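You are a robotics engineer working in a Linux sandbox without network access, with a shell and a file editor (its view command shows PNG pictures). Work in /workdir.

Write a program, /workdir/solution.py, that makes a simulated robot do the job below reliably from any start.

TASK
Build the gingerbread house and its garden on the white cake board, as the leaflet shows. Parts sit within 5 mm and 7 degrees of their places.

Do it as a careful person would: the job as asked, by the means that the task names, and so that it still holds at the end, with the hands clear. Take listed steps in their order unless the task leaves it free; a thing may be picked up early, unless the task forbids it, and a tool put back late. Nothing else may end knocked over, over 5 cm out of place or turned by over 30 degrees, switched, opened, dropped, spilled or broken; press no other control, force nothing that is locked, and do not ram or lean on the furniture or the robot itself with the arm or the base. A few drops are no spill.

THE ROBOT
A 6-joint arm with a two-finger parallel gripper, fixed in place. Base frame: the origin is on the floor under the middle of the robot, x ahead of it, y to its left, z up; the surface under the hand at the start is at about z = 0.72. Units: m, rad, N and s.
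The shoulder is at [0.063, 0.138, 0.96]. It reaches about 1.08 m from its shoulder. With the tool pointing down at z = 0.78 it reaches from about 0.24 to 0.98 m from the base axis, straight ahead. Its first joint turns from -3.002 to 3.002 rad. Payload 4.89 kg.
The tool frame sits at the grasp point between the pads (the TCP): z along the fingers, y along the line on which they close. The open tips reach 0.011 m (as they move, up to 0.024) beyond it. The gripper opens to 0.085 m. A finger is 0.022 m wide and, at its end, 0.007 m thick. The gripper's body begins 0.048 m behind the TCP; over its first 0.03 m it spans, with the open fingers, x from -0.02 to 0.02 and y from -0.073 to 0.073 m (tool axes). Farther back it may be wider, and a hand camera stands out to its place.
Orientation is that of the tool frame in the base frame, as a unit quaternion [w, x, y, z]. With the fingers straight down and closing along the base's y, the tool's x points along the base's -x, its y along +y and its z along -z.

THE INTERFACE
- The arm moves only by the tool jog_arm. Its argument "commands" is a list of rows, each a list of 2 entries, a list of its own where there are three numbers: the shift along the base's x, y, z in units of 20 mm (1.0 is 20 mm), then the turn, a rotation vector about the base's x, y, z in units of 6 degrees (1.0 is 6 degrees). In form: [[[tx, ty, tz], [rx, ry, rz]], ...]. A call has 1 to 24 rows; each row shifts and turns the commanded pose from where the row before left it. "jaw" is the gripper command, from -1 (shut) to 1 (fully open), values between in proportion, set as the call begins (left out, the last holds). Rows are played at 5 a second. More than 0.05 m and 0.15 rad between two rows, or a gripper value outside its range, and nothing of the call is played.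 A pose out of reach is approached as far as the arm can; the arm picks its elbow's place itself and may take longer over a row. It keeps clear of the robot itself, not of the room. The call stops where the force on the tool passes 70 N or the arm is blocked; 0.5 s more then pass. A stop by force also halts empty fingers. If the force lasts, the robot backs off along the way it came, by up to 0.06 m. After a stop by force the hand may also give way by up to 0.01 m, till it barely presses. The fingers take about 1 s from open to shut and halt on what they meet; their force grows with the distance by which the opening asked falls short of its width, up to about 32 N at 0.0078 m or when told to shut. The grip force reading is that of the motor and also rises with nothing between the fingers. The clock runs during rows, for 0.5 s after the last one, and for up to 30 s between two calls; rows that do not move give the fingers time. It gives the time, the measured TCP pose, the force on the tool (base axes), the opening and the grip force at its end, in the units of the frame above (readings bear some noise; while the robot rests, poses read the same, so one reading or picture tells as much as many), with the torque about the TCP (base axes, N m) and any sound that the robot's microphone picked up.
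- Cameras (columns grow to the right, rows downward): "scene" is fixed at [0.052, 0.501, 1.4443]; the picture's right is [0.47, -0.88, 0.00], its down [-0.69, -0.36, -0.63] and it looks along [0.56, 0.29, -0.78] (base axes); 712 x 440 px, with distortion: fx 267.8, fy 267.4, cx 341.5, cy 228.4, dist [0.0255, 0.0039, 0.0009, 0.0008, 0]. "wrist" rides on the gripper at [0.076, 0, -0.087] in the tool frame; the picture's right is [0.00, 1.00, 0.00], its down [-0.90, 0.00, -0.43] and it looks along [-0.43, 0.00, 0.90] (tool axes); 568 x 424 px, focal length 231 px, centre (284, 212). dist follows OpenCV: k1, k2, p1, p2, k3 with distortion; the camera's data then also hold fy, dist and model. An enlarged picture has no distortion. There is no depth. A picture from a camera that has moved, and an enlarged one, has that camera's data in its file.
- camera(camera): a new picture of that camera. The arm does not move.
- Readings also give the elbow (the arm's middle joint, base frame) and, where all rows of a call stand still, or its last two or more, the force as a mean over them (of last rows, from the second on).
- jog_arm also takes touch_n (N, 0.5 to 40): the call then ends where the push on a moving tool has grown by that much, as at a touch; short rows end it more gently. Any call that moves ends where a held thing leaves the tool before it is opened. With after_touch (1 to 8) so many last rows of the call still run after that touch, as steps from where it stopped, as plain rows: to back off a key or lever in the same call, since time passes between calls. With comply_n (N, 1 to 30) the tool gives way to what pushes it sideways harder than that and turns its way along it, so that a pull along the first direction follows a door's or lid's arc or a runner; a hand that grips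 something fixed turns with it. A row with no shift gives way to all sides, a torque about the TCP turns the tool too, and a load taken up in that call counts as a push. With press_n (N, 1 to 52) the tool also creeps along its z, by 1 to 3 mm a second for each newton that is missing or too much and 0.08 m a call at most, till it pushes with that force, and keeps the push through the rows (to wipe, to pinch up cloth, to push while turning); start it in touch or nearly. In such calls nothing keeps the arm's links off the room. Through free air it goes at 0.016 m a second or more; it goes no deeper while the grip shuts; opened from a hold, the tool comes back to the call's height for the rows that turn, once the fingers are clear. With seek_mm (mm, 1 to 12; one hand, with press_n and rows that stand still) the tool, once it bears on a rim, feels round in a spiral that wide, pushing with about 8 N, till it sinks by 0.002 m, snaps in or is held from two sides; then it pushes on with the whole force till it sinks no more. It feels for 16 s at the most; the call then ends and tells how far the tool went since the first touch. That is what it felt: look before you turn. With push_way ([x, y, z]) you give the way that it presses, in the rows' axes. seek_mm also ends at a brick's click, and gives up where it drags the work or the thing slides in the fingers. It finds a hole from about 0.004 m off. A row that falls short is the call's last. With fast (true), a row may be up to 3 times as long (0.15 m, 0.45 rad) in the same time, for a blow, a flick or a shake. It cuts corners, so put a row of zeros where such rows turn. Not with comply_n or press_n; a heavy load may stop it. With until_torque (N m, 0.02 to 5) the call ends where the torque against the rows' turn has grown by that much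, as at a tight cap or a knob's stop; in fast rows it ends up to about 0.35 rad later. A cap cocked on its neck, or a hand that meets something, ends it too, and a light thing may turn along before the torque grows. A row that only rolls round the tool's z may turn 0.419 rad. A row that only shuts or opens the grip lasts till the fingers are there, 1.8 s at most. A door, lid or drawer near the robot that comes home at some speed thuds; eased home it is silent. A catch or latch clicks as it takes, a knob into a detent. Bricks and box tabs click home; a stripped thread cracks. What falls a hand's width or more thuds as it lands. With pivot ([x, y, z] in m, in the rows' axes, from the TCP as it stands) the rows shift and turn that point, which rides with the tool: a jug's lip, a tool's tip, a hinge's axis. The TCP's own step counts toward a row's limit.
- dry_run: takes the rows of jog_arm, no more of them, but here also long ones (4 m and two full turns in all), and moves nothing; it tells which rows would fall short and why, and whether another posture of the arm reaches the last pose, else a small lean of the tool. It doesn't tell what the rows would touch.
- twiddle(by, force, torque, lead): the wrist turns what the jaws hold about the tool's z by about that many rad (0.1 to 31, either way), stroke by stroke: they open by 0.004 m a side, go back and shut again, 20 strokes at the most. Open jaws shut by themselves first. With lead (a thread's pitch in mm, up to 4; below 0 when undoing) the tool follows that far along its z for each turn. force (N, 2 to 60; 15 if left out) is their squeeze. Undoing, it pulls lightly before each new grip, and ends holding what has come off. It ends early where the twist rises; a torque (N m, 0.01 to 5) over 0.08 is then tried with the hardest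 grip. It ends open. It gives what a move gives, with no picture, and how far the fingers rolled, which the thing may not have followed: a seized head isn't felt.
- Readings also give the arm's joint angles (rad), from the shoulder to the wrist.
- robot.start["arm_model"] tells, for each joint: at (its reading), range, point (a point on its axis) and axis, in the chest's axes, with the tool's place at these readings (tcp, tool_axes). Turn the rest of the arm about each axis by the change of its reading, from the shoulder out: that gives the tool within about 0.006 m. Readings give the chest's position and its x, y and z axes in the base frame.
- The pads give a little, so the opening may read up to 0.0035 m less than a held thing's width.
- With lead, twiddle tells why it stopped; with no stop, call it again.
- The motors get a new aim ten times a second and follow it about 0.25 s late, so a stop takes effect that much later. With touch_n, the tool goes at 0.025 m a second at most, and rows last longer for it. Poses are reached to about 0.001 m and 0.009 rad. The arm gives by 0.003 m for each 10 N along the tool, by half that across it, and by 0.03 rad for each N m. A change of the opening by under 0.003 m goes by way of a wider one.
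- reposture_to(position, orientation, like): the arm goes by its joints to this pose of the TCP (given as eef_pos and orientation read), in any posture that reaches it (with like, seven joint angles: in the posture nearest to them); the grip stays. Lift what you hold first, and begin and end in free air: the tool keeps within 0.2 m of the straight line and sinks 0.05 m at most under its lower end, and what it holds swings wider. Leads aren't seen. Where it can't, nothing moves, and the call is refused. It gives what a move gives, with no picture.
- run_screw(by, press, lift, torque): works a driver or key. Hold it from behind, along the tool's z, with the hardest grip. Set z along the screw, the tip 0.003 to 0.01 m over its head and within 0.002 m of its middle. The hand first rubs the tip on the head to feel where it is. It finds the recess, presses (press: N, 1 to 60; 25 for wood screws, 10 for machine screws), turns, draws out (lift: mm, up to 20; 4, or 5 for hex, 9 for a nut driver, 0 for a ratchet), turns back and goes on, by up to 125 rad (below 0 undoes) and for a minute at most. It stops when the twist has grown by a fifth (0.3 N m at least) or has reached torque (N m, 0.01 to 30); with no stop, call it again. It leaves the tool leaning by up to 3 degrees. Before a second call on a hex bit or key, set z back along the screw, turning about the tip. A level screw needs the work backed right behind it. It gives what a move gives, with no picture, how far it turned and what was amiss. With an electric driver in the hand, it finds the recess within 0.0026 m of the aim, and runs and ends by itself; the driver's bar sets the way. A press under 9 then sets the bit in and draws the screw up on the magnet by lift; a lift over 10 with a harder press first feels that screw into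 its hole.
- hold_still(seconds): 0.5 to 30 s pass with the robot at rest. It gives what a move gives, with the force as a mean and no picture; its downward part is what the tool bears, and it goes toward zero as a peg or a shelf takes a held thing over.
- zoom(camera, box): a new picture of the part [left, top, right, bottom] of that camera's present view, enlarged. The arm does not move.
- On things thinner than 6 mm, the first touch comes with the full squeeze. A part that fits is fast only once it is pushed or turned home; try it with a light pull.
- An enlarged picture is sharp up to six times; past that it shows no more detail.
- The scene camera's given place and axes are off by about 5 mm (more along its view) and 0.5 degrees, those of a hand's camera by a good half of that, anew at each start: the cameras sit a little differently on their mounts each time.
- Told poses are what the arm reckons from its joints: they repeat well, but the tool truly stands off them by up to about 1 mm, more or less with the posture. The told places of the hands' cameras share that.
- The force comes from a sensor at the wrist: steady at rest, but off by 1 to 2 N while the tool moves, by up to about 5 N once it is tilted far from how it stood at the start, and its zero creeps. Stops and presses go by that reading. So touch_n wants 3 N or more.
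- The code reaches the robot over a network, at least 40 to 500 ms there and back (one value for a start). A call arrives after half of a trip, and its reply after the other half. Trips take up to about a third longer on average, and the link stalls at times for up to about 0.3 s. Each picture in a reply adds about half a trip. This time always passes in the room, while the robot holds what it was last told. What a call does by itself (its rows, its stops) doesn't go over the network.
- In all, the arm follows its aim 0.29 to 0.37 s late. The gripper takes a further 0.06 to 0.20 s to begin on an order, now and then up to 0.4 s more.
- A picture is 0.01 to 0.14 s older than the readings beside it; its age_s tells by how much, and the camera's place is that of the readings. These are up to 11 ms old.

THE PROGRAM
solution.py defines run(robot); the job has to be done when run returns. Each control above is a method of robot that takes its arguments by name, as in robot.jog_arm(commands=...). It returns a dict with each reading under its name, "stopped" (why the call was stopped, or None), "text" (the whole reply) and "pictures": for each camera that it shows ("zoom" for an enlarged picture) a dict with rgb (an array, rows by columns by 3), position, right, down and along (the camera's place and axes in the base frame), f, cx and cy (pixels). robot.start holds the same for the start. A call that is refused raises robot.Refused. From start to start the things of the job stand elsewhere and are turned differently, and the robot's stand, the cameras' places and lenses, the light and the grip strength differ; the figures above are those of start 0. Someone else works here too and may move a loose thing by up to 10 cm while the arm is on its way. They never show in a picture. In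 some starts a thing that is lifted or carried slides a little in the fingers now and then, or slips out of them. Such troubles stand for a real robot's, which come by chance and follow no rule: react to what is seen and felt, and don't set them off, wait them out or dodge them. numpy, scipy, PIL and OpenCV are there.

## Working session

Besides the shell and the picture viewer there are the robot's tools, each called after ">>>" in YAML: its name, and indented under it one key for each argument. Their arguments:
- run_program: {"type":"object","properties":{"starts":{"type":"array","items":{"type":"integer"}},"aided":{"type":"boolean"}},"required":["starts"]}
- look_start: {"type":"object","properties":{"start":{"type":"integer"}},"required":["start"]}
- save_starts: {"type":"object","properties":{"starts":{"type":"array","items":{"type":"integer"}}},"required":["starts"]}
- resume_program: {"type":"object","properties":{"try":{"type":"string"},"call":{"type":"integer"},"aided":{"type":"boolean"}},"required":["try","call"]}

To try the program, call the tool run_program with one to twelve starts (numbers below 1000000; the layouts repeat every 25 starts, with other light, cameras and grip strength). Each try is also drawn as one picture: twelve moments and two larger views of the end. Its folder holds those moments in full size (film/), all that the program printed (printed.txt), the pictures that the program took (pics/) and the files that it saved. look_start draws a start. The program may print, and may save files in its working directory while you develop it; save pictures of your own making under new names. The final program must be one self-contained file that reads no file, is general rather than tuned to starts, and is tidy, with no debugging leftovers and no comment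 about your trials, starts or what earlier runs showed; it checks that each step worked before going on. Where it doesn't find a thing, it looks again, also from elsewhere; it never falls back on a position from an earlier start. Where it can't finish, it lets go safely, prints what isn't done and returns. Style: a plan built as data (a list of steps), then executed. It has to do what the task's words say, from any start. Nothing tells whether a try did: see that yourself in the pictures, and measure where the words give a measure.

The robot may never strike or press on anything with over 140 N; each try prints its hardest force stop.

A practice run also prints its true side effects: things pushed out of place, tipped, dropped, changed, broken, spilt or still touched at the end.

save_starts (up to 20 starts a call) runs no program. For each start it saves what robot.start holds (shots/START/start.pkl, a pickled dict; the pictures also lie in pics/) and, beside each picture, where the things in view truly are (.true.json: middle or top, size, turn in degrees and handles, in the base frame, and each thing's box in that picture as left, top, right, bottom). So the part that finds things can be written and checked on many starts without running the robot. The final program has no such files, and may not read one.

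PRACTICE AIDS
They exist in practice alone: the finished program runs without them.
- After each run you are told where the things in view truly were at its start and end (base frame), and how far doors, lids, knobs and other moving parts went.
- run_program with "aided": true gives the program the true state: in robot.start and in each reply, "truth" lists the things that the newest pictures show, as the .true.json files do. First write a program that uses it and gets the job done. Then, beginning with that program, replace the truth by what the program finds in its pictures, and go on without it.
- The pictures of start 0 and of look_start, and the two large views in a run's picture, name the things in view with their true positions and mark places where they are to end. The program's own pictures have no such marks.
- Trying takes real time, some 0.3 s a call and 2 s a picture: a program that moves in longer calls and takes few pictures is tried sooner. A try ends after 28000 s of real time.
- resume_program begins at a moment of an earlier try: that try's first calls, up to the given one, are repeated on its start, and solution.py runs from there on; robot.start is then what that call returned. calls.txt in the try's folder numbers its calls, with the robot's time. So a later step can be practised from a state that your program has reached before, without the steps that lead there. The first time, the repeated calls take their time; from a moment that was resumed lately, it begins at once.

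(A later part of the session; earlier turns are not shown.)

```bash
cd /workdir; wc -l src/*.py dev/*.py dev/mk.sh; cat dev/mk.sh; cat src/a_geometry.py src/b_parts.py src/b_robot.py
```

```text
   204 src/a_geometry.py
   104 src/b_parts.py
    81 src/b_robot.py
   318 src/c_vision.py
   107 src/d_arm.py
   191 src/e_scene.py
   279 src/f_find.py
   153 src/g_look.py
   184 src/h_grasp.py
   277 src/i_job.py
  1898 dev/_built.py
    46 dev/base.py
    26 dev/colours.py
    34 dev/dims.py
    48 dev/ev.py
    39 dev/exp1.py
    28 dev/exp10.py
    38 dev/exp11.py
    33 dev/exp12.py
    30 dev/exp13.py
    25 dev/exp14.py
    26 dev/exp2.py
    20 dev/exp3.py
    38 dev/exp4.py
    31 dev/exp5.py
    14 dev/exp6.py
    22 dev/exp7.py
    31 dev/exp8.py
    24 dev/exp9.py
    24 dev/exp_common.py
    24 dev/fake.py
    15 dev/lib.py
    59 dev/meas_board.py
    60 dev/meas_board2.py
    13 dev/pr.py
   132 dev/spy.py
    23 dev/st.py
    20 dev/t1.py
     6 dev/t10.py
    17 dev/t11.py
     5 dev/t12.py
    28 dev/t13.py
    13 dev/t14.py
    11 dev/t15.py
    14 dev/t16.py
    12 dev/t17.py
    21 dev/t18.py
     8 dev/t19.py
    13 dev/t2.py
    21 dev/t20.py
    21 dev/t21.py
    11 dev/t3.py
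    38 dev/t4.py
     7 dev/t5.py
    17 dev/t6.py
    12 dev/t7.py
    32 dev/t8.py
    15 dev/t9.py
    38 dev/vis.py
     6 dev/vs.py
     3 dev/mk.sh
  5088 total
#!/bin/bash
# mk.sh exp.py : solution.py = src + experiment
cd /workdir; cat src/*.py "$@" > solution.py; python3 -c "import ast;ast.parse(open('/workdir/solution.py').read())"
"""Builds the gingerbread house and its garden on the slotted cake board.

The hand camera finds the board and every part by fitting their known shapes to its pictures.
PLAN lists the leaflet's steps; each is planned against a model of the table, carried out and checked.
"""
from contextlib import suppress
from dataclasses import dataclass
from functools import lru_cache
from itertools import combinations, product

import cv2
import numpy as np
from scipy.ndimage import gaussian_filter1d
from scipy.optimize import least_squares
from scipy.spatial import ConvexHull, cKDTree
from scipy.spatial.transform import Rotation

MM = 0.001
DEG = np.pi / 180
UP = np.array([0.0, 0.0, 1.0])


class Trouble(Exception):
    """A move or a look did not go as it should."""


# ---------------------------------------------------------------- poses (4 x 4 matrices)

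def frame(axes=None, origin=(0, 0, 0)):
    pose = np.eye(4)
    if axes is not None:
        pose[:3, :3] = axes
    pose[:3, 3] = origin
    return pose


def shift(x, y, z):
    return frame(origin=(x, y, z))


def turn(x, y, z):
    return frame(Rotation.from_rotvec([x, y, z]).as_matrix())


def inverse(pose):
    return frame(pose[:3, :3].T, -pose[:3, :3].T @ pose[:3, 3])


def carry(pose, points):
    return np.asarray(points) @ pose[:3, :3].T + pose[:3, 3]


def moved(pose, by):
    return shift(*by) @ pose


def nudged(pose, step):
    """The pose after a shift and a turn (six numbers) in its own axes."""
    return pose @ shift(*step[:3]) @ turn(*step[3:])


def offset(start, end):
    """The step that nudges start to end."""
    between = inverse(start) @ end
    return np.r_[between[:3, 3], Rotation.from_matrix(between[:3, :3]).as_rotvec()]


def unit(vectors):
    return vectors / np.maximum(np.linalg.norm(vectors, axis=-1, keepdims=True), 1e-12)


def angle_between(a, b):
    return float(np.arccos(np.clip(unit(a) @ unit(b), -1, 1)))


def heading(vector):
    return float(np.arctan2(vector[1], vector[0]))


def level(angle):
    return np.array([np.cos(angle), np.sin(angle), 0.0])


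def wrapped(angle):
    return (angle + np.pi) % (2 * np.pi) - np.pi


def swing(a, b):
    """The smallest turn that takes direction a to direction b."""
    return turn(*(unit(np.cross(a, b)) * angle_between(a, b)))


def scattered(points, count):
    """So many of the points, as far from each other as may be."""
    chosen, gaps = [], np.linalg.norm(points - points.mean(0), axis=1)
    for _ in range(min(count, len(points))):
        chosen.append(gaps.argmax())
        reach = np.linalg.norm(points - points[chosen[-1]], axis=1)
        gaps = np.minimum(gaps, reach) if len(chosen) > 1 else reach
    return points[chosen]


# ---------------------------------------------------------------- solids

class Solid:
    """A closed surface through a stack of rings, all of one colour."""

    def __init__(self, rings, colour):
        rings = np.asarray(rings, float) * MM
        axis = unit(rings[-1].mean(0) - rings[0].mean(0))
        if np.cross(rings[0], np.roll(rings[0], -1, 0)).sum(0) @ axis < 0:
            rings = rings[:, ::-1]
        count, around = rings.shape[:2]
        index = np.arange(count * around).reshape(count, around)
        after = np.roll(index, -1, 1)
        self.colour, self.points, self.caps = colour, rings.reshape(-1, 3), (index[0], index[-1])
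        self.quads = np.stack([index[:-1], after[:-1], after[1:], index[1:]], -1).reshape(-1, 4)
        corners = self.points[self.quads]
        sides = unit(np.cross(corners[:, 2] - corners[:, 0], corners[:, 3] - corners[:, 1]))
        self.normals = np.vstack([sides, -axis, axis])
        self.middles = np.vstack([corners.mean(1), rings[0].mean(0), rings[-1].mean(0)])
        faces = np.vstack([np.full(around, len(sides)), index[:-1], np.full(around, len(sides) + 1)])
        along_rings = np.stack([index, after, faces[1:], faces[:-1]], -1)
        across_rings = np.stack([index[1:], index[:-1], index[:-1], np.roll(index[:-1], 1, 1)], -1)
        self.edges = np.vstack([along_rings.reshape(-1, 4), across_rings.reshape(-1, 4)])

    def facing(self, eye):
        return np.einsum("ij,ij->i", self.normals, eye - self.middles) > 0

    def rim(self, eye):
        """The ends of the edges that part the seen side from the hidden one, all in one sense."""
        seen = self.facing(eye)
        left, right = seen[self.edges[:, 2]], seen[self.edges[:, 3]]
        ends = np.where(left[:, None], self.edges[:, :2], self.edges[:, 1::-1])[left != right]
        return self.points[ends[:, 0]], self.points[ends[:, 1]]

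    def paint(self, mask, pixels, eye):
        seen = self.facing(eye)
        fixed = np.round(np.clip(pixels - 0.5, -4000, 4000) * 16).astype(np.int32)
        for quad in self.quads[seen[:-2]]:
            cv2.fillConvexPoly(mask, fixed[quad], 1, shift=4)
        for cap, shown in zip(self.caps, seen[-2:]):
            if shown:
                cv2.fillPoly(mask, [fixed[cap]], 1, shift=4)

    def cloud(self, gap):
        """Points all over the surface, about gap apart."""
        def ticks(length):
            return np.linspace(0, 1, int(length / gap) + 2)

        points = []
        for a, b, c, d in self.points[self.quads]:
            s, t = ticks(np.linalg.norm(b - a))[:, None, None], ticks(np.linalg.norm(d - a))[None, :, None]
            points.append(((a + s * (b - a)) * (1 - t) + (d + s * (c - d)) * t).reshape(-1, 3))
        flat = np.argsort(abs(self.normals[-1]))[:2]
        for cap in self.caps:
            ring = self.points[cap]
            low, high = ring.min(0), ring.max(0)
            grid = np.stack(np.meshgrid(*[np.arange(a, b + 1e-9, gap) for a, b in zip(low, high)]), -1).reshape(-1, 3)
            contour = (ring[:, flat] / MM).astype(np.float32)
            points.append(grid[[cv2.pointPolygonTest(contour, tuple(p[flat] / MM), False) >= 0 for p in grid]])
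        points = np.vstack(points)
        return points[np.unique(np.round(points / (0.6 * gap)), axis=0, return_index=True)[1]]


def inset(outline, by):
    """A polygon drawn in by so much on every side."""
    along = unit(np.roll(outline, -1, 0) - outline)
    inward = along[:, ::-1] * [-1, 1] * np.sign(cv2.contourArea(outline.astype(np.float32), True))
    before = np.roll(inward, 1, 0)
    return outline + by * (inward + before) / np.maximum(1 + (inward * before).sum(1), 0.6)[:, None]


def slab(outline, low, high, colour, bevel=0.0):
    """An outline in x and y, from z = low to high (mm)."""
    outline = np.asarray(outline, float)
    layers = [(bevel, low), (0, low + bevel), (0, high - bevel), (bevel, high)] if bevel else [(0, low), (0, high)]
    return Solid([np.c_[inset(outline, by), np.full(len(outline), z)] for by, z in layers], colour)


def upright(half_outline, thickness, colour, bevel=0.5):
    """A symmetric outline in x and z, given by its right half from the bottom up, so thick in y (mm)."""
    outline = list(half_outline) + [(-x, z) for x, z in reversed(half_outline) if x]
    flat = slab(outline, -thickness / 2, thickness / 2, colour, bevel)
    return Solid(flat.points.reshape(-1, len(outline), 3)[..., [0, 2, 1]] / MM, colour)


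def circle(radius, at=(0, 0), corners=24):
    angles = np.arange(corners) * 2 * np.pi / corners
    return np.c_[np.cos(angles), np.sin(angles)] * radius + at


def rectangle(length, width, at=(0, 0), corner=0.0):
    signs = np.array([(1, 1), (-1, 1), (-1, -1), (1, -1)])
    middles = signs * (length / 2 - corner, width / 2 - corner) + at
    if not corner:
        return middles
    arcs = np.tile(circle(corner, corners=16), (2, 1))
    return np.vstack([middle + arcs[4 * k:4 * k + 5] for k, middle in enumerate(middles)])


def lathe(profile, colour, at=(0, 0)):
    """A round solid from (radius, z) pairs (mm)."""
    return Solid([np.c_[circle(radius, at), np.full(24, z)] for radius, z in profile], colour)


# ---------------------------------------------------------------- the kit (mm)

BOARD_THICK, TRAY_THICK, RAIL_HIGH = 18 * MM, 9 * MM, 9 * MM
SLOT_DEEP, SLOT_WIDE, HOLE_DEEP, WELL_DEEP = 14, 6.65, 13, 5
PITCH = 40 * DEG
RIDGE = 105 - SLOT_DEEP

SLOTS = ([rectangle(100.7, SLOT_WIDE, (0, y)) for y in (-8, 78)]
         + [rectangle(SLOT_WIDE, 70.7, (x, 35)) for x in (-47, 47)]
         + [rectangle(26.7, SLOT_WIDE, (x, -30)) for x in (-106, 106)]
         + [rectangle(60.7, SLOT_WIDE, (x, -92)) for x in (-85, 85)])
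HOLES = [circle(2.96, (x, 75), 12) for x in (-112, 112)]
WELLS = [circle(9.77, (x, y), 16) for x in (-22, 22) for y in (-50, -88)]
BOARD_EDGE = rectangle(280, 220, corner=20)
TRAY_EDGE = rectangle(260, 280, corner=16)
RACK_GROOVES, MAT_GROOVES = [(236, 0, y) for y in (-110, -45, 30, 105)], [(144, -46, 105)]     # length, x, y


def rails(grooves):
    return [slab(rectangle(length, 6, (x, y + side)), 0, RAIL_HIGH / MM, None)
            for length, x, y in grooves for side in (-6.75, 6.75)]


def down_the_middle(grooves, gap):
    """Points along grooves, in metres."""
    return np.array([(x + along, y, 0) for length, x, y in grooves for along in np.arange(15 - length / 2, length / 2 - 14, gap)]) * MM


@dataclass(eq=False)
class Shape:
    """A kind of thing. Its origin is the middle of its underside; boards have theirs on top."""
    name: str
    solids: list
    flat: bool = False      # a biscuit that stands in a slot
    round: bool = False     # the same all round its z

    def __post_init__(self):
        self.colour = self.solids[0].colour
        self.corners = np.vstack([solid.points for solid in self.solids])
        self.high = self.corners[:, 2].max()
        self.middle = (self.corners.min(0) + self.corners.max(0)) / 2
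        self.body = (self.solids[0].points.min(0) + self.solids[0].points.max(0)) / 2
        self.radius = np.linalg.norm(self.corners - self.middle, axis=1).max()
        self.clouds = [solid.cloud(3 * MM if np.ptp(solid.points, axis=0).max() < 0.25 else 0.03) for solid in self.solids]
        self.cloud = np.vstack(self.clouds)
        self.sketch = scattered(self.cloud, 120)


def biscuit(name, colour, half_outline):
    return Shape(name, [upright(half_outline, 6, colour)], flat=True)


def gumdrop(colour):
    profile = [(7.8, 0), (8.9, 1.3), (8.9, 12.5), (7.7, 15.9), (5.8, 18.7), (0.5, 20)]
    return Shape(colour + " gumdrop", [lathe(profile, colour)], round=True)


GABLE = biscuit("gable", "brown", [(50, 0), (50, 38.2), (57.9, 44.8), (69.2, 58.3), (63.7, 63.1), (57.5, 56.7),
                                    (0, 105)])
WALL = biscuit("wall", "brown", [(35, 0), (35, 14), (39, 14), (39, 60)])
FENCE = biscuit("fence", "brown", [(30, 0), (30, 37.1), (22.5, 44), (15, 37.1), (7.5, 44), (0, 37.1)])
FOOT = biscuit("tree foot", "green", [(13, 0), (13, 20.5), (24.7, 20.5), (12.7, 38.5), (19.7, 38.5), (9.7, 55.5),
                                      (13.5, 55.5), (8, 67), (3.4, 67), (3.4, 43.2)])
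TIP = biscuit("tree tip", "green", [(0, 29.3), (3.4, 29.3), (3.4, 0), (13, 0), (13, 6.2), (25, 6.2), (12.7, 24.5),
                                    (19.7, 24.5), (9.8, 41.5), (14.7, 41.5), (5.8, 59.5), (8.7, 59.5), (0, 75)])
ROOF = Shape("roof", [slab(rectangle(74, 120), 0, 6, "brown", 0.6),
                      lathe([(9, 6), (9, 17), (7.5, 19)], "red")])
CHIMNEY = Shape("chimney", [upright([(0, 12.8), (16.9, 0), (16.9, 39)], 22.3, "brown", 0.3),
                            slab(rectangle(33.9, 22.4), 39, 43.2, "white", 0.6)])
BALL, BALL_AT = 11, 61
LOLLIPOP = Shape("lollipop", [lathe([(BALL * np.sin(a), BALL_AT - BALL * np.cos(a))
                                     for a in np.linspace(0.2, 3.1, 13)], "pink"),
                              lathe([(2, 0), (2.5, 0.5), (2.5, 49.4)], "white")], round=True)
GUMDROPS = {colour: gumdrop(colour) for colour in ("red", "yellow", "orange", "purple")}
KIT = {GABLE: 2, WALL: 2, ROOF: 2, CHIMNEY: 1, LOLLIPOP: 2, FOOT: 2, TIP: 2, FENCE: 2, **dict.fromkeys(GUMDROPS.values(), 1)}

BOARD = Shape("cake board", [slab(BOARD_EDGE, -BOARD_THICK / MM, 0, "white")])
RACK = Shape("cream board", [slab(TRAY_EDGE, -TRAY_THICK / MM, 0, "white")] + rails(RACK_GROOVES))
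MAT = Shape("pink board", [slab(TRAY_EDGE, -TRAY_THICK / MM, 0, "mat")] + rails(MAT_GROOVES)
            + [lathe([(8.5, 0), (8.5, 16)], None, (x, 105)) for x in (58, 111)])
GROOVES = {RACK: RACK_GROOVES, MAT: MAT_GROOVES}
LEAFLET = Shape("leaflet", [upright([(210, 0), (210, 297)], 4, "white", 0)])
LEAFLET_LEAN = 26 * DEG

# The ways in which each part can rest: how it is tipped from upright, and the angle after which a turn repeats it.
ON_FACE, ON_SIDE, ON_HEAD = turn(np.pi / 2, 0, 0), turn(0, np.pi / 2, 0), turn(np.pi, 0, 0)
RESTS = {shape: [(np.eye(4), np.pi), (ON_FACE, 2 * np.pi)] for shape in (GABLE, WALL, FOOT, TIP, FENCE)}
RESTS[ROOF] = [(np.eye(4), np.pi)]
RESTS[CHIMNEY] = [(np.eye(4), np.pi), (ON_FACE, 2 * np.pi), (ON_SIDE, 2 * np.pi), (ON_HEAD, np.pi)]
RESTS[LOLLIPOP] = [(turn(0, np.arccos((BALL - 2.5) / BALL_AT), 0), 2 * np.pi)]
RESTS.update({shape: [(np.eye(4), 0), (ON_SIDE, 2 * np.pi)] for shape in GUMDROPS.values()})


def resting(shape, tipped):
    """The pose of a shape that lies so on z = 0, with the middle of its coloured body over the origin."""
    middle = carry(tipped, shape.body)
    return shift(-middle[0], -middle[1], -carry(tipped, shape.corners)[:, 2].min()) @ tipped


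def spins(shape):
    """The turns that leave a shape as it was."""
    return [turn(0, 0, angle) for angle in np.arange(0, 360, 15 if shape.round else 180) * DEG]


# ---------------------------------------------------------------- the robot's shape

CAMERA = frame(Rotation.from_matrix(np.array([[0, -0.9026, -0.4305], [1, 0, 0], [0, -0.4305, 0.9026]])).as_matrix(),
               (0.0765, 0, -0.0866))
WIDE_FOCAL, WIDE_SIZE = 231.1, np.array([568, 424])
POINT_DOWN = frame(np.diag([-1.0, 1.0, -1.0]))
FULL_OPENING = 85 * MM


def tip_reach(opening):
    """How far the fingertips stand beyond the TCP; they swing forward as they shut."""
    return np.sqrt((57.5 * MM) ** 2 - (opening / 2 - 5.5 * MM) ** 2) - 33 * MM


@lru_cache(maxsize=64)
def gripper_balls(opening):
    """Balls (x, y, z, radius in the tool's frame) that fill out the fingers, their links and the palm."""
    half, tip = opening / 2 / MM, tip_reach(opening) / MM
    lever = 0.8 * (1 - opening / FULL_OPENING)
    pivot, knuckle = (half + 7.7, tip - 44.5), (half + 25.7, tip - 51)
    crank = (30.6 + 31.7 * np.cos(lever - 0.12), -83.5 + 31.7 * np.sin(lever - 0.12))
    links = [((half + 3.75, tip - 3.75), (half + 3.75, tip - 34), 11, 3.75),
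             ((half + 10.5, tip - 15), (half + 11, tip - 42), 8, 3.75),
             (pivot, knuckle, 15, 6), (pivot, (13.2, -77.5), 19.5, 6.5), (knuckle, crank, 15, 6),
             (crank, (30.6, -83.5), 15, 7), ((28, -78), (0, -78), 30, 12)]
    balls = []
    for start, end, wide, radius in links:
        for y, z in np.linspace(start, end, int(np.linalg.norm(np.subtract(end, start)) / radius / 1.2) + 2):
            for x in np.linspace(radius - wide, wide - radius, int((wide - radius) / radius / 0.65) + 2):
                balls += [(x, y, z, radius), (x, -y, z, radius)]
    return np.array(balls) * MM


@lru_cache(maxsize=64)
def hand_balls(opening):
    """The gripper's balls, with the fingertips' corners, the camera and the wrist."""
    corners = [(x * 11 * MM, y * (opening / 2 + out), tip_reach(opening), 0)
               for x in (-1, 1) for y in (-1, 1) for out in (0, 7 * MM)]
    body = [(83, 0, -100, 33), (52, 0, -112, 24), (0, 0, -102, 43), (0, 0, -130, 43), (0, 0, -165, 48),
            (0, 0, -205, 50), (0, 0, -245, 55), (0, 0, -275, 50)]
    return np.vstack([gripper_balls(opening), corners, np.array(body) * MM])


AXIS, SHOULDER_HIGH = np.array([0.06, 0.0, 0.0]), 0.96
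UPPER_ARM, FOREARM, SIDEWAYS, WRIST, HAND = 0.425, 0.392, 0.134, 0.1, 0.2421
JOINT_RANGE = np.array([(-2.9, 2.9), (-1.6, 1.9), (0.25, 2.6), (-1.05, 4.6), (0.5, 2.64), (-2.93, 2.93)])


def skeleton(joints):
    """The tool's pose at six joint angles, and the chain of joints from the shoulder to the hand."""
    base, shoulder, elbow, pitch, yaw, roll = joints
    ahead, side = level(base), level(base + np.pi / 2)
    chain = [AXIS + SHOULDER_HIGH * UP]
    for length, lean in ((UPPER_ARM, shoulder), (FOREARM, shoulder + elbow)):
        chain.append(chain[-1] + length * (np.sin(lean) * ahead + np.cos(lean) * UP))
    droop = shoulder + elbow - pitch
    link = np.cos(droop) * ahead - np.sin(droop) * UP
    chain += [chain[-1] + SIDEWAYS * side, chain[-1] + SIDEWAYS * side + WRIST * link]
    z = np.cos(yaw) * side + np.sin(yaw) * np.cross(side, link)
    x = -np.cos(roll) * link - np.sin(roll) * np.cross(z, link)
    return frame(np.column_stack([x, np.cross(z, x), z]), chain[-1] + HAND * z), np.array(chain)


def joints_for(tool):
    """The six joint angles that reach a pose with the elbow up, or None."""
    x, z = tool[:3, 0], tool[:3, 2]
    hub = tool[:3, 3] - HAND * z - AXIS - SHOULDER_HIGH * UP
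    out = np.hypot(*hub[:2])
    if out < 2 * SIDEWAYS:
        return None
    base = heading(hub) - np.arcsin(SIDEWAYS / out)
    ahead, side = level(base), level(base + np.pi / 2)
    link = unit(np.cross(z, side))
    far, high = (hub - WRIST * link) @ ahead, hub[2] - WRIST * link[2]
    elbow = np.arccos(np.clip((far ** 2 + high ** 2 - UPPER_ARM ** 2 - FOREARM ** 2) / (2 * UPPER_ARM * FOREARM), -1, 1))
    shoulder = np.arctan2(far, high) - np.arctan2(FOREARM * np.sin(elbow), UPPER_ARM + FOREARM * np.cos(elbow))
    joints = np.array([base, shoulder, elbow, shoulder + elbow - np.arctan2(-link[2], link @ ahead),
                       np.arccos(np.clip(z @ side, -1, 1)), np.arctan2(np.cross(x, link) @ z, -link @ x)])
    return joints if ((joints > JOINT_RANGE[:, 0]) & (joints < JOINT_RANGE[:, 1])).all() else None
```

```bash
cd /workdir; cat src/c_vision.py src/d_arm.py
```

```text
# ---------------------------------------------------------------- pictures

# Where each material lies in the plane of log(red / green), log(blue / green), with the cake board at 0, 0.
TINTS = {
    "brown": [(0.27, -0.21), (0.62, -0.21), (1.15, -0.6), (1.0, -1.1), (0.66, -0.93)],
    "green": [(-0.1, -0.22), (-0.5, -0.1), (-1.4, -0.6), (-0.8, -1.4), (0.0, -0.8)],
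    "red": [(0.72, 0.04), (2.6, 0.35), (2.6, -0.9), (1.2, -0.5), (0.72, -0.22)],
    "pink": [(0.56, 0.07), (1.6, 0.22), (1.6, 0.9), (0.5, 0.33)],
    "purple": [(0.05, 0.3), (0.38, 0.28), (1.3, 1.0), (0.5, 1.7)],
    "orange": [(0.45, -0.8), (0.68, -0.72), (1.3, -1.1), (1.3, -2.6), (0.55, -2.6)],
    "yellow": [(0.0, -0.7), (0.3, -0.75), (0.44, -0.95), (0.54, -2.6), (0.0, -2.6)],
    "mat": [(0.12, 0.14), (0.12, -0.05), (0.35, -0.19), (0.55, -0.15), (0.52, 0.2)],
}
TINT_STEP, TINT_CELLS = 0.01, 600
COVERED, ALIKE = 1, 2       # bits of a mask: something is in front; something of the same colour is behind


def tint_table(polygon):
    """How far inside the polygon each tint lies; below 0 outside."""
    inside = np.zeros((TINT_CELLS, TINT_CELLS), np.uint8)
    cv2.fillPoly(inside, [np.round(np.array(polygon) / TINT_STEP + TINT_CELLS / 2).astype(np.int32)], 1)
    depth = cv2.distanceTransform(inside, cv2.DIST_L2, 3) - cv2.distanceTransform(1 - inside, cv2.DIST_L2, 3)
    return depth * TINT_STEP


TINT_TABLES = {name: tint_table(polygon) for name, polygon in TINTS.items()}


def tint_of(rgb):
    logs = np.log(np.maximum(rgb, 0) + 3)
    return logs[..., [0, 2]] - logs[..., 1:2]


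def softly(values, width):
    return 0.5 + 0.5 * np.tanh(values / width)


class Lens:
    """What has been learnt about the hand camera: its told mount on the tool, its true seat on that, its white."""

    def __init__(self):
        self.mount, self.seat, self.sightings = CAMERA, np.eye(4), 0
        self.white = np.array([-0.1, 0.1])

    def note_mount(self, mount):
        self.sightings += 1
        self.mount = nudged(self.mount, offset(self.mount, mount) / self.sightings)

    def kinship(self, rgb, colour):
        """How far inside a material's range of tints each colour lies."""
        cells = np.clip((tint_of(rgb) - self.white) / TINT_STEP + TINT_CELLS / 2 + 0.5, 0, TINT_CELLS - 1).astype(int)
        return TINT_TABLES[colour][cells[..., 1], cells[..., 0]]


class View:
    """One picture of the hand camera."""

    def __init__(self, picture, lens, opening):
        self.lens, self.f, self.centre = lens, picture["f"], np.array([picture["cx"], picture["cy"]])
        axes = np.column_stack([picture[name] for name in ("right", "down", "along")])
        self.told = frame(Rotation.from_matrix(axes).as_matrix(), picture["position"])
        self.rgb = picture["rgb"].astype(np.float32)
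        self.size = np.array(self.rgb.shape[1::-1])
        self.hand = self.hand_mask(opening)

    @property
    def pose(self):
        return self.told @ self.lens.seat

    @property
    def tool(self):
        return self.told @ inverse(self.lens.mount)

    def pixels(self, seen):
        return self.centre + self.f * seen[..., :2] / np.maximum(seen[..., 2:], 5 * MM)

    def project(self, points):
        return self.pixels(carry(inverse(self.pose), points))

    def scale(self, point):
        """Pixels to the metre at that point."""
        return self.f / max(carry(inverse(self.pose), point)[2], 0.02)

    def rays(self, pixels):
        return np.concatenate([(pixels - self.centre) / self.f, np.ones(np.shape(pixels)[:-1] + (1,))], -1) @ self.pose[:3, :3].T

    def on_plane(self, pixels, z):
        rays, eye = self.rays(pixels), self.pose[:3, 3]
        return eye + rays * (z - eye[2]) / np.minimum(rays[..., 2:], -0.02)

    def blank(self):
        return np.zeros(self.rgb.shape[:2], np.uint8)

    def hand_mask(self, opening):
        mask = self.blank()
        balls = gripper_balls(opening)
        seen = carry(inverse(self.lens.mount @ self.lens.seat), balls[:, :3])
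        angles = np.arange(8) * np.pi / 4
        for middle, radius in zip(seen, balls[:, 3] * 1.15 + 0.7 * MM):
            if middle[2] > radius + 10 * MM:
                side = unit(np.cross(middle, [0, 1, 0]))
                ring = np.outer(np.cos(angles), side) + np.outer(np.sin(angles), unit(np.cross(middle, side)))
                cv2.fillConvexPoly(mask, np.clip(self.pixels(middle + radius * ring), -4000, 4000).astype(np.int32), 1)
        return mask

    def read(self, image, pixels, outside=0):
        """The image's values at a grid of pixel places."""
        places = (pixels - 0.5).astype(np.float32)
        return cv2.remap(image, places[..., 0], places[..., 1], cv2.INTER_LINEAR, borderValue=outside)

    def at(self, mask, pixels, outside=1):
        inside = ((pixels >= 0) & (pixels < self.size)).all(-1)
        cells = np.clip(pixels, 0, self.size - 1).astype(int)
        return np.where(inside, mask[cells[..., 1], cells[..., 0]], outside)

    def holds(self, point):
        return carry(inverse(self.pose), point)[2] > 0.03 and self.at(self.blank(), self.project(point)) == 0

    def shows(self, colour, scale):
        """How surely each pixel has that colour, bridging lines of icing. Pale, white and dark are matters of degree."""
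        smooth = cv2.GaussianBlur(self.rgb, (0, 0), max(0.7, 0.4 * MM * scale))
        if colour == "pale":
            return np.clip(1 + (tint_of(smooth)[..., 1] - self.lens.white[1]) / 0.8, 0, 1).astype(np.float32)
        if colour == "white":
            light = np.log(smooth[..., 1] + smooth[..., 2] + 10)
            return 0.5 + 0.6 * (light - np.median(light[self.hand == 0]))
        bridge = np.ones((2 * int((7 if colour == "dark" else 2.5) * MM * scale) + 3,) * 2, np.uint8)
        if colour == "dark":
            light = np.log(smooth.mean(2) + 5)
            return np.clip(cv2.morphologyEx(light, cv2.MORPH_BLACKHAT, bridge) / 0.5, 0, 1)
        likeness = softly(self.lens.kinship(smooth, colour), 0.055).astype(np.float32)
        if colour == "brown":
            likeness *= np.clip((tint_of(smooth)[..., 0] - self.lens.white[0]) / 0.55, 0, 1.1) ** 1.5
        return cv2.morphologyEx(likeness, cv2.MORPH_CLOSE, bridge) if colour in ("brown", "green") else likeness

    def silhouette(self, solids, pose, mask=None):
        mask = self.blank() if mask is None else mask
        local = inverse(self.pose) @ pose
        for solid in solids:
            seen = carry(local, solid.points)
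            if seen[:, 2].min() > 10 * MM:
                solid.paint(mask, self.pixels(seen), inverse(local)[:3, 3])
        return mask


# ---------------------------------------------------------------- fitting shapes to pictures

@dataclass
class Marks:
    """Points of a shape's outline, and where a picture has that outline."""
    view: View
    points: np.ndarray
    normals: np.ndarray
    found: np.ndarray
    weights: np.ndarray

    def errors(self, pose):
        return ((self.view.project(carry(pose, self.points)) - self.found) * self.normals).sum(1)


def spread(view, pose, starts, ends, gap=5.0):
    """Points along edges, a few pixels apart, with their pixels and the edges' normals in the picture."""
    run = view.project(carry(pose, ends)) - view.project(carry(pose, starts))
    length = np.minimum(np.linalg.norm(run, axis=1), 2000)
    counts = np.where(length > 0.7, np.maximum(length // gap, 1), 0).astype(int)
    edge = np.repeat(np.arange(len(counts)), counts)
    share = (np.arange(len(edge)) - (np.cumsum(counts) - counts)[edge] + 0.5) / counts[edge]
    points = starts[edge] + share[:, None] * (ends - starts)[edge]
    return points, view.project(carry(pose, points)), unit(run[edge][:, ::-1] * [-1, 1])


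def find_edges(view, points, pixels, normals, reach, judge):
    """Along each normal, the sharpest step that judge(inside, outside) takes for the one sought."""
    if not len(points):
        return Marks(view, points, normals, pixels, np.zeros(0))
    side = 5
    steps = 0.5 * np.arange(-int(2 * reach) - 2 * side, int(2 * reach) + 2 * side + 1)
    places = pixels[:, None] + normals[:, None] * steps[None, :, None]
    across = normals[:, None, ::-1] * [-1, 1]
    profile = sum(view.read(view.rgb, places + k * across) for k in (-1.0, 0.0, 1.0)) / 3
    smooth = gaussian_filter1d(profile, 1.6, axis=1)
    trust = judge(smooth[:, :-2 * side], smooth[:, 2 * side:])
    slope = np.linalg.norm(gaussian_filter1d(profile, 1.6, axis=1, order=1), axis=2)[:, side:-side]
    steps = steps[side:-side]
    peaks = (slope >= np.roll(slope, 1, 1)) & (slope > np.roll(slope, -1, 1)) & (abs(steps) <= reach)
    contrast = slope / (smooth[:, side:-side].mean(2) + 10)
    score = peaks * trust * np.sqrt(contrast) * (1 - 0.5 * (steps / (reach + side)) ** 2)
    row, best = np.arange(len(points)), np.clip(score.argmax(1), 1, len(steps) - 2)
    before, top, after = slope[row, best - 1], slope[row, best], slope[row, best + 1]
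    place = steps[best] + 0.25 * np.clip((before - after) / np.minimum(before - 2 * top + after, -1e-6), -1, 1)
    weights = (score[row, best] > 0) * trust[row, best] * np.clip(contrast[row, best] / 0.015, 0, 1)
    return Marks(view, points, normals, pixels + normals * place[:, None], weights * (weights > 0.15))


def colour_judge(lens, colour):
    """A measure of whether an edge has that colour inside and another outside."""
    def judge(inside, outside):
        if colour == "white":
            greyer = np.linalg.norm(tint_of(outside) - lens.white, axis=-1) - np.linalg.norm(tint_of(inside) - lens.white, axis=-1)
            return np.maximum(np.clip(greyer / 0.12, 0, 1), darker_inside(outside, inside))
        within, without = lens.kinship(inside, colour), lens.kinship(outside, colour)
        apart = (np.minimum(within, 0.07) - without) / 0.1
        if colour == "brown":
            apart = np.maximum(apart, (tint_of(inside) - tint_of(outside))[..., 0] / 0.15 - 0.3)
        return np.clip(apart, 0, 1) * softly(within + 0.08, 0.04)
    return judge


def darker_inside(inside, outside):
    return np.clip((np.log((outside.mean(-1) + 5) / (inside.mean(-1) + 5)) - 0.03) / 0.1, 0, 1)


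def any_step(inside, outside):
    tinted = np.clip(np.linalg.norm(tint_of(inside) - tint_of(outside), axis=-1) / 0.15 - 0.2, 0, 1)
    return np.maximum(tinted, np.maximum(darker_inside(inside, outside), darker_inside(outside, inside)))


def nearer(trimming, body, eye):
    """Whether an eye is on the trimming's side of the body."""
    return (eye - trimming.points.mean(0))[2] * (trimming.points.mean(0) - body.points.mean(0))[2] > 0


def unhidden(view, hidden, pixels, normals):
    margin = ((pixels > 4) & (pixels < view.size - 4)).all(1)
    return margin & ~np.any([view.at(hidden, pixels + k * normals) for k in (-3, 0, 3)], 0)


def outline_marks(view, solids, pose, reach, hidden, floor=-np.inf):
    """Marks on the outlines of solids (a body and its trimmings), but for what is hidden or lower than floor."""
    eye, marks = carry(inverse(pose), view.pose[:3, 3]), []
    whole, trimmings = view.silhouette(solids, pose), view.silhouette(solids[1:], pose)
    for solid in (solid for solid in solids if solid.colour):
        points, pixels, normals = spread(view, pose, *solid.rim(eye))
        keep, judge = carry(pose, points)[:, 2] > floor, colour_judge(view.lens, solid.colour)
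        free = view.at(whole, pixels + 2 * normals) == 0
        if solid is solids[0]:
            keep &= unhidden(view, hidden, pixels, normals) & free & (view.at(trimmings, pixels - 2 * normals) == 0)
        else:
            keep &= unhidden(view, hidden & COVERED, pixels, normals) & (free | nearer(solid, solids[0], eye))
            judge = any_step if solid.colour == "white" else judge
        marks.append(find_edges(view, points[keep], pixels[keep], normals[keep], reach, judge))
    return marks


def board_marks(view, pose, reach, hidden):
    """Marks on the rims of the cake board's slots, holes and wells."""
    rims = [np.c_[rim, np.zeros(len(rim))] * MM for rim in SLOTS + HOLES + WELLS]
    points, pixels, normals = spread(view, pose, np.vstack(rims), np.vstack([np.roll(rim, -1, 0) for rim in rims]))
    keep = unhidden(view, hidden, pixels, normals)
    return [find_edges(view, points[keep], pixels[keep], normals[keep], reach, darker_inside)]


@dataclass
class Fit:
    pose: np.ndarray
    sought: int         # outline points that should show
    count: int          # those found in place
    fill: float = 0.0   # how much of the body shows in the right colour

    @property
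    def share(self):
        return self.count / max(self.sought, 1)

    @property
    def merit(self):
        return self.share * self.fill * self.count / (self.count + 4)

    def good(self, share=0.5, count=15):
        return self.share >= share and self.count >= count


def fit(pose, views, marker, slack, reaches, about):
    """Moves a pose till the marks of marker(view, pose, reach in pixels) lie on its outline.

    slack says how far it is likely to be off, in shifts and turns in the axes of about; reaches (m) narrow the search.
    """
    start, step, weight = pose, np.zeros(6), 1 / np.asarray(slack, float) ** 2
    axes, marks = about[:3, :3], []
    scales = {view: view.scale(about[:3, 3]) for view in views}
    for reach in reaches:
        marks = [m for view in views for m in marker(view, pose, float(np.clip(reach * scales[view], 2, 45)))]
        for _ in range(4):
            normal, pull = np.diag(weight), -weight * step
            for m in marks:
                camera, world = m.view.pose, carry(pose, m.points)
                seen = carry(inverse(camera), world)
                slope = np.c_[m.normals, -(m.normals * seen[:, :2]).sum(1) / seen[:, 2]] * m.view.f / seen[:, 2:]
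                slope = slope @ camera[:3, :3].T
                rows = np.c_[slope @ axes, np.cross(world - carry(about, step[:3]), slope) @ axes]
                errors, width = m.errors(pose), max(0.7, reach * scales[m.view] / 3)
                trust = m.weights / (1 + (errors / width) ** 2) ** 2 / (4 + width ** 2)
                normal = normal + rows.T @ (rows * trust[:, None])
                pull = pull - rows.T @ (errors * trust)
            step = step + np.linalg.solve(normal, pull)
            pose = nudged(about, step) @ inverse(about) @ start
    close = [(m.weights > 0) & (abs(m.errors(pose)) < max(1.2, 0.45 * MM * scales[m.view])) for m in marks]
    close = np.concatenate(close + [np.zeros(0, bool)])
    return Fit(pose, len(close), int(close.sum()))


def slack_of(shifts, turns):
    """Six slacks from millimetres and degrees."""
    return np.r_[np.broadcast_to(shifts, 3) * MM, np.broadcast_to(turns, 3) * DEG]


def fit_shape(shape, pose, views, slack, reaches, hidden=None, floor=-np.inf, about=None):
    def marker(view, trial, reach):
        return outline_marks(view, shape.solids, trial, reach, hidden[view] if hidden else view.hand, floor)
    about = frame(origin=carry(pose, shape.middle)) if about is None else about
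    return fit(pose, views, marker, slack, np.array(reaches) * MM, about)


def fit_board(pose, views, slack, reaches, hidden=None):
    def marker(view, trial, reach):
        return board_marks(view, trial, reach, hidden[view] if hidden else view.hand)
    return fit(pose, views, marker, slack, np.array(reaches) * MM, pose)


# ---------------------------------------------------------------- moving

def step_between(start, end):
    """The shift and the turn from one pose to another, in the base's axes."""
    return np.r_[end[:3, 3] - start[:3, 3], Rotation.from_matrix(end[:3, :3] @ start[:3, :3].T).as_rotvec()]


def stepped(pose, step):
    return frame(turn(*step[3:])[:3, :3] @ pose[:3, :3], pose[:3, 3] + step[:3])


def line(start, end, stride=0.04, twist=0.12):
    """Poses on the straight way, the start left out."""
    step = step_between(start, end)
    count = int(max(np.linalg.norm(step[:3]) / stride, np.linalg.norm(step[3:]) / twist) * 0.999) + 1
    return [stepped(start, step * k / count) for k in range(1, count + 1)]


def sweep(start, end, stride=0.04, twist=0.12):
    """Poses on the way that turns all joints evenly, the start left out."""
    first, last = joints_for(start), joints_for(end)
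    if first is None or last is None:
        return line(start, end, stride, twist)
    count = len(line(start, end, stride, twist))
    while True:
        poses = [skeleton(joints)[0] for joints in np.linspace(first, last, count + 1)]
        steps = np.array([step_between(a, b) for a, b in zip(poses, poses[1:])])
        over = max(np.linalg.norm(steps[:, :3], axis=1).max() / stride, np.linalg.norm(steps[:, 3:], axis=1).max() / twist)
        if over <= 1:
            return poses[1:]
        count = int(count * over) + 1


class Arm:
    """The robot, with the pose that it was last told to take (aim) and its last readings."""

    def __init__(self, robot):
        self.robot, self.lens = robot, Lens()
        self.note(robot.start)
        self.aim = self.pose

    def note(self, reply):
        w, x, y, z = reply["orientation"]
        self.pose = frame(Rotation.from_quat([x, y, z, w]).as_matrix(), reply["eef_pos"])
        self.opening, self.squeeze, self.reply = reply["opening"], reply["finger_force"], reply
        self.force, self.stopped = np.array(reply.get("mean force", reply["contact_force"])), reply["stopped"]
        self.crash = "crash" in reply["text"]

    def follow(self, poses, **options):
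        """Goes through the poses; returns why it stopped short, or None."""
        for first in range(0, len(poses), 24):
            way = [self.aim] + poses[first:first + 24]
            steps = [step_between(a, b) for a, b in zip(way, way[1:])]
            rows = [[(step[:3] / 0.02).tolist(), (step[3:] / (6 * DEG)).tolist()] for step in steps]
            self.note(self.robot.jog_arm(commands=rows, **options))
            if self.stopped:
                self.aim = self.nearest_on(way) if "row's line" in self.stopped else self.pose
                return self.stopped
            self.aim = way[-1]
        return None

    def nearest_on(self, way):
        poses = [pose for a, b in zip(way, way[1:]) for pose in [a] + line(a, b, 0.1 * MM)]
        return min(poses, key=lambda pose: np.linalg.norm(pose[:3, 3] - self.pose[:3, 3]))

    def go(self, pose, stride=0.04, twist=0.12, **options):
        return self.follow(line(self.aim, pose, stride, twist), **options)

    def trim(self):
        """At rest in free air: takes up a part of what lies between the aim and the measured pose."""
        self.aim = stepped(self.aim, 0.3 * step_between(self.aim, self.pose))

    def grip(self, opening):
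        self.follow([self.aim], jaw=jaw_for(opening))

    def ready(self, opening):
        """Opens the empty fingers from fully shut: only then do they go on to an asked opening without scatter."""
        self.grip(0)
        self.grip(opening)

    def picture(self, points=None, margin=1.15):
        """A picture, enlarged so that it just holds those points."""
        if points is None:
            picture = self.robot.camera(camera="wrist")["pictures"]["wrist"]
        else:
            seen = carry(inverse(self.pose @ self.lens.mount @ self.lens.seat), points)
            pixels = np.clip(WIDE_SIZE / 2 + WIDE_FOCAL * seen[:, :2] / np.maximum(seen[:, 2:], 0.01), 0, WIDE_SIZE)
            half = WIDE_SIZE / 2 * np.clip((np.ptp(pixels, axis=0) / WIDE_SIZE).max() * margin, 1 / 6, 0.999)
            middle = np.clip((pixels.min(0) + pixels.max(0)) / 2, half + 0.01, WIDE_SIZE - half - 0.01)
            picture = self.robot.zoom(camera="wrist", box=np.r_[middle - half, middle + half].tolist())["pictures"]["zoom"]
        view = View(picture, self.lens, self.opening)
        self.lens.note_mount(inverse(self.pose) @ view.told)
        self.pose = view.tool
        return view


def jaw_for(opening):
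    return float(np.clip(2 * opening / FULL_OPENING - 1, -1, 1))


def looking(target, distance, bearing, dip):
    """The tool's pose at which the camera looks at a point, along that bearing and so far below the horizon."""
    along = np.cos(dip) * level(bearing) - np.sin(dip) * UP
    right = level(bearing + np.pi / 2)
    return frame(np.column_stack([right, np.cross(along, right), along]), target - distance * along) @ inverse(CAMERA)
```

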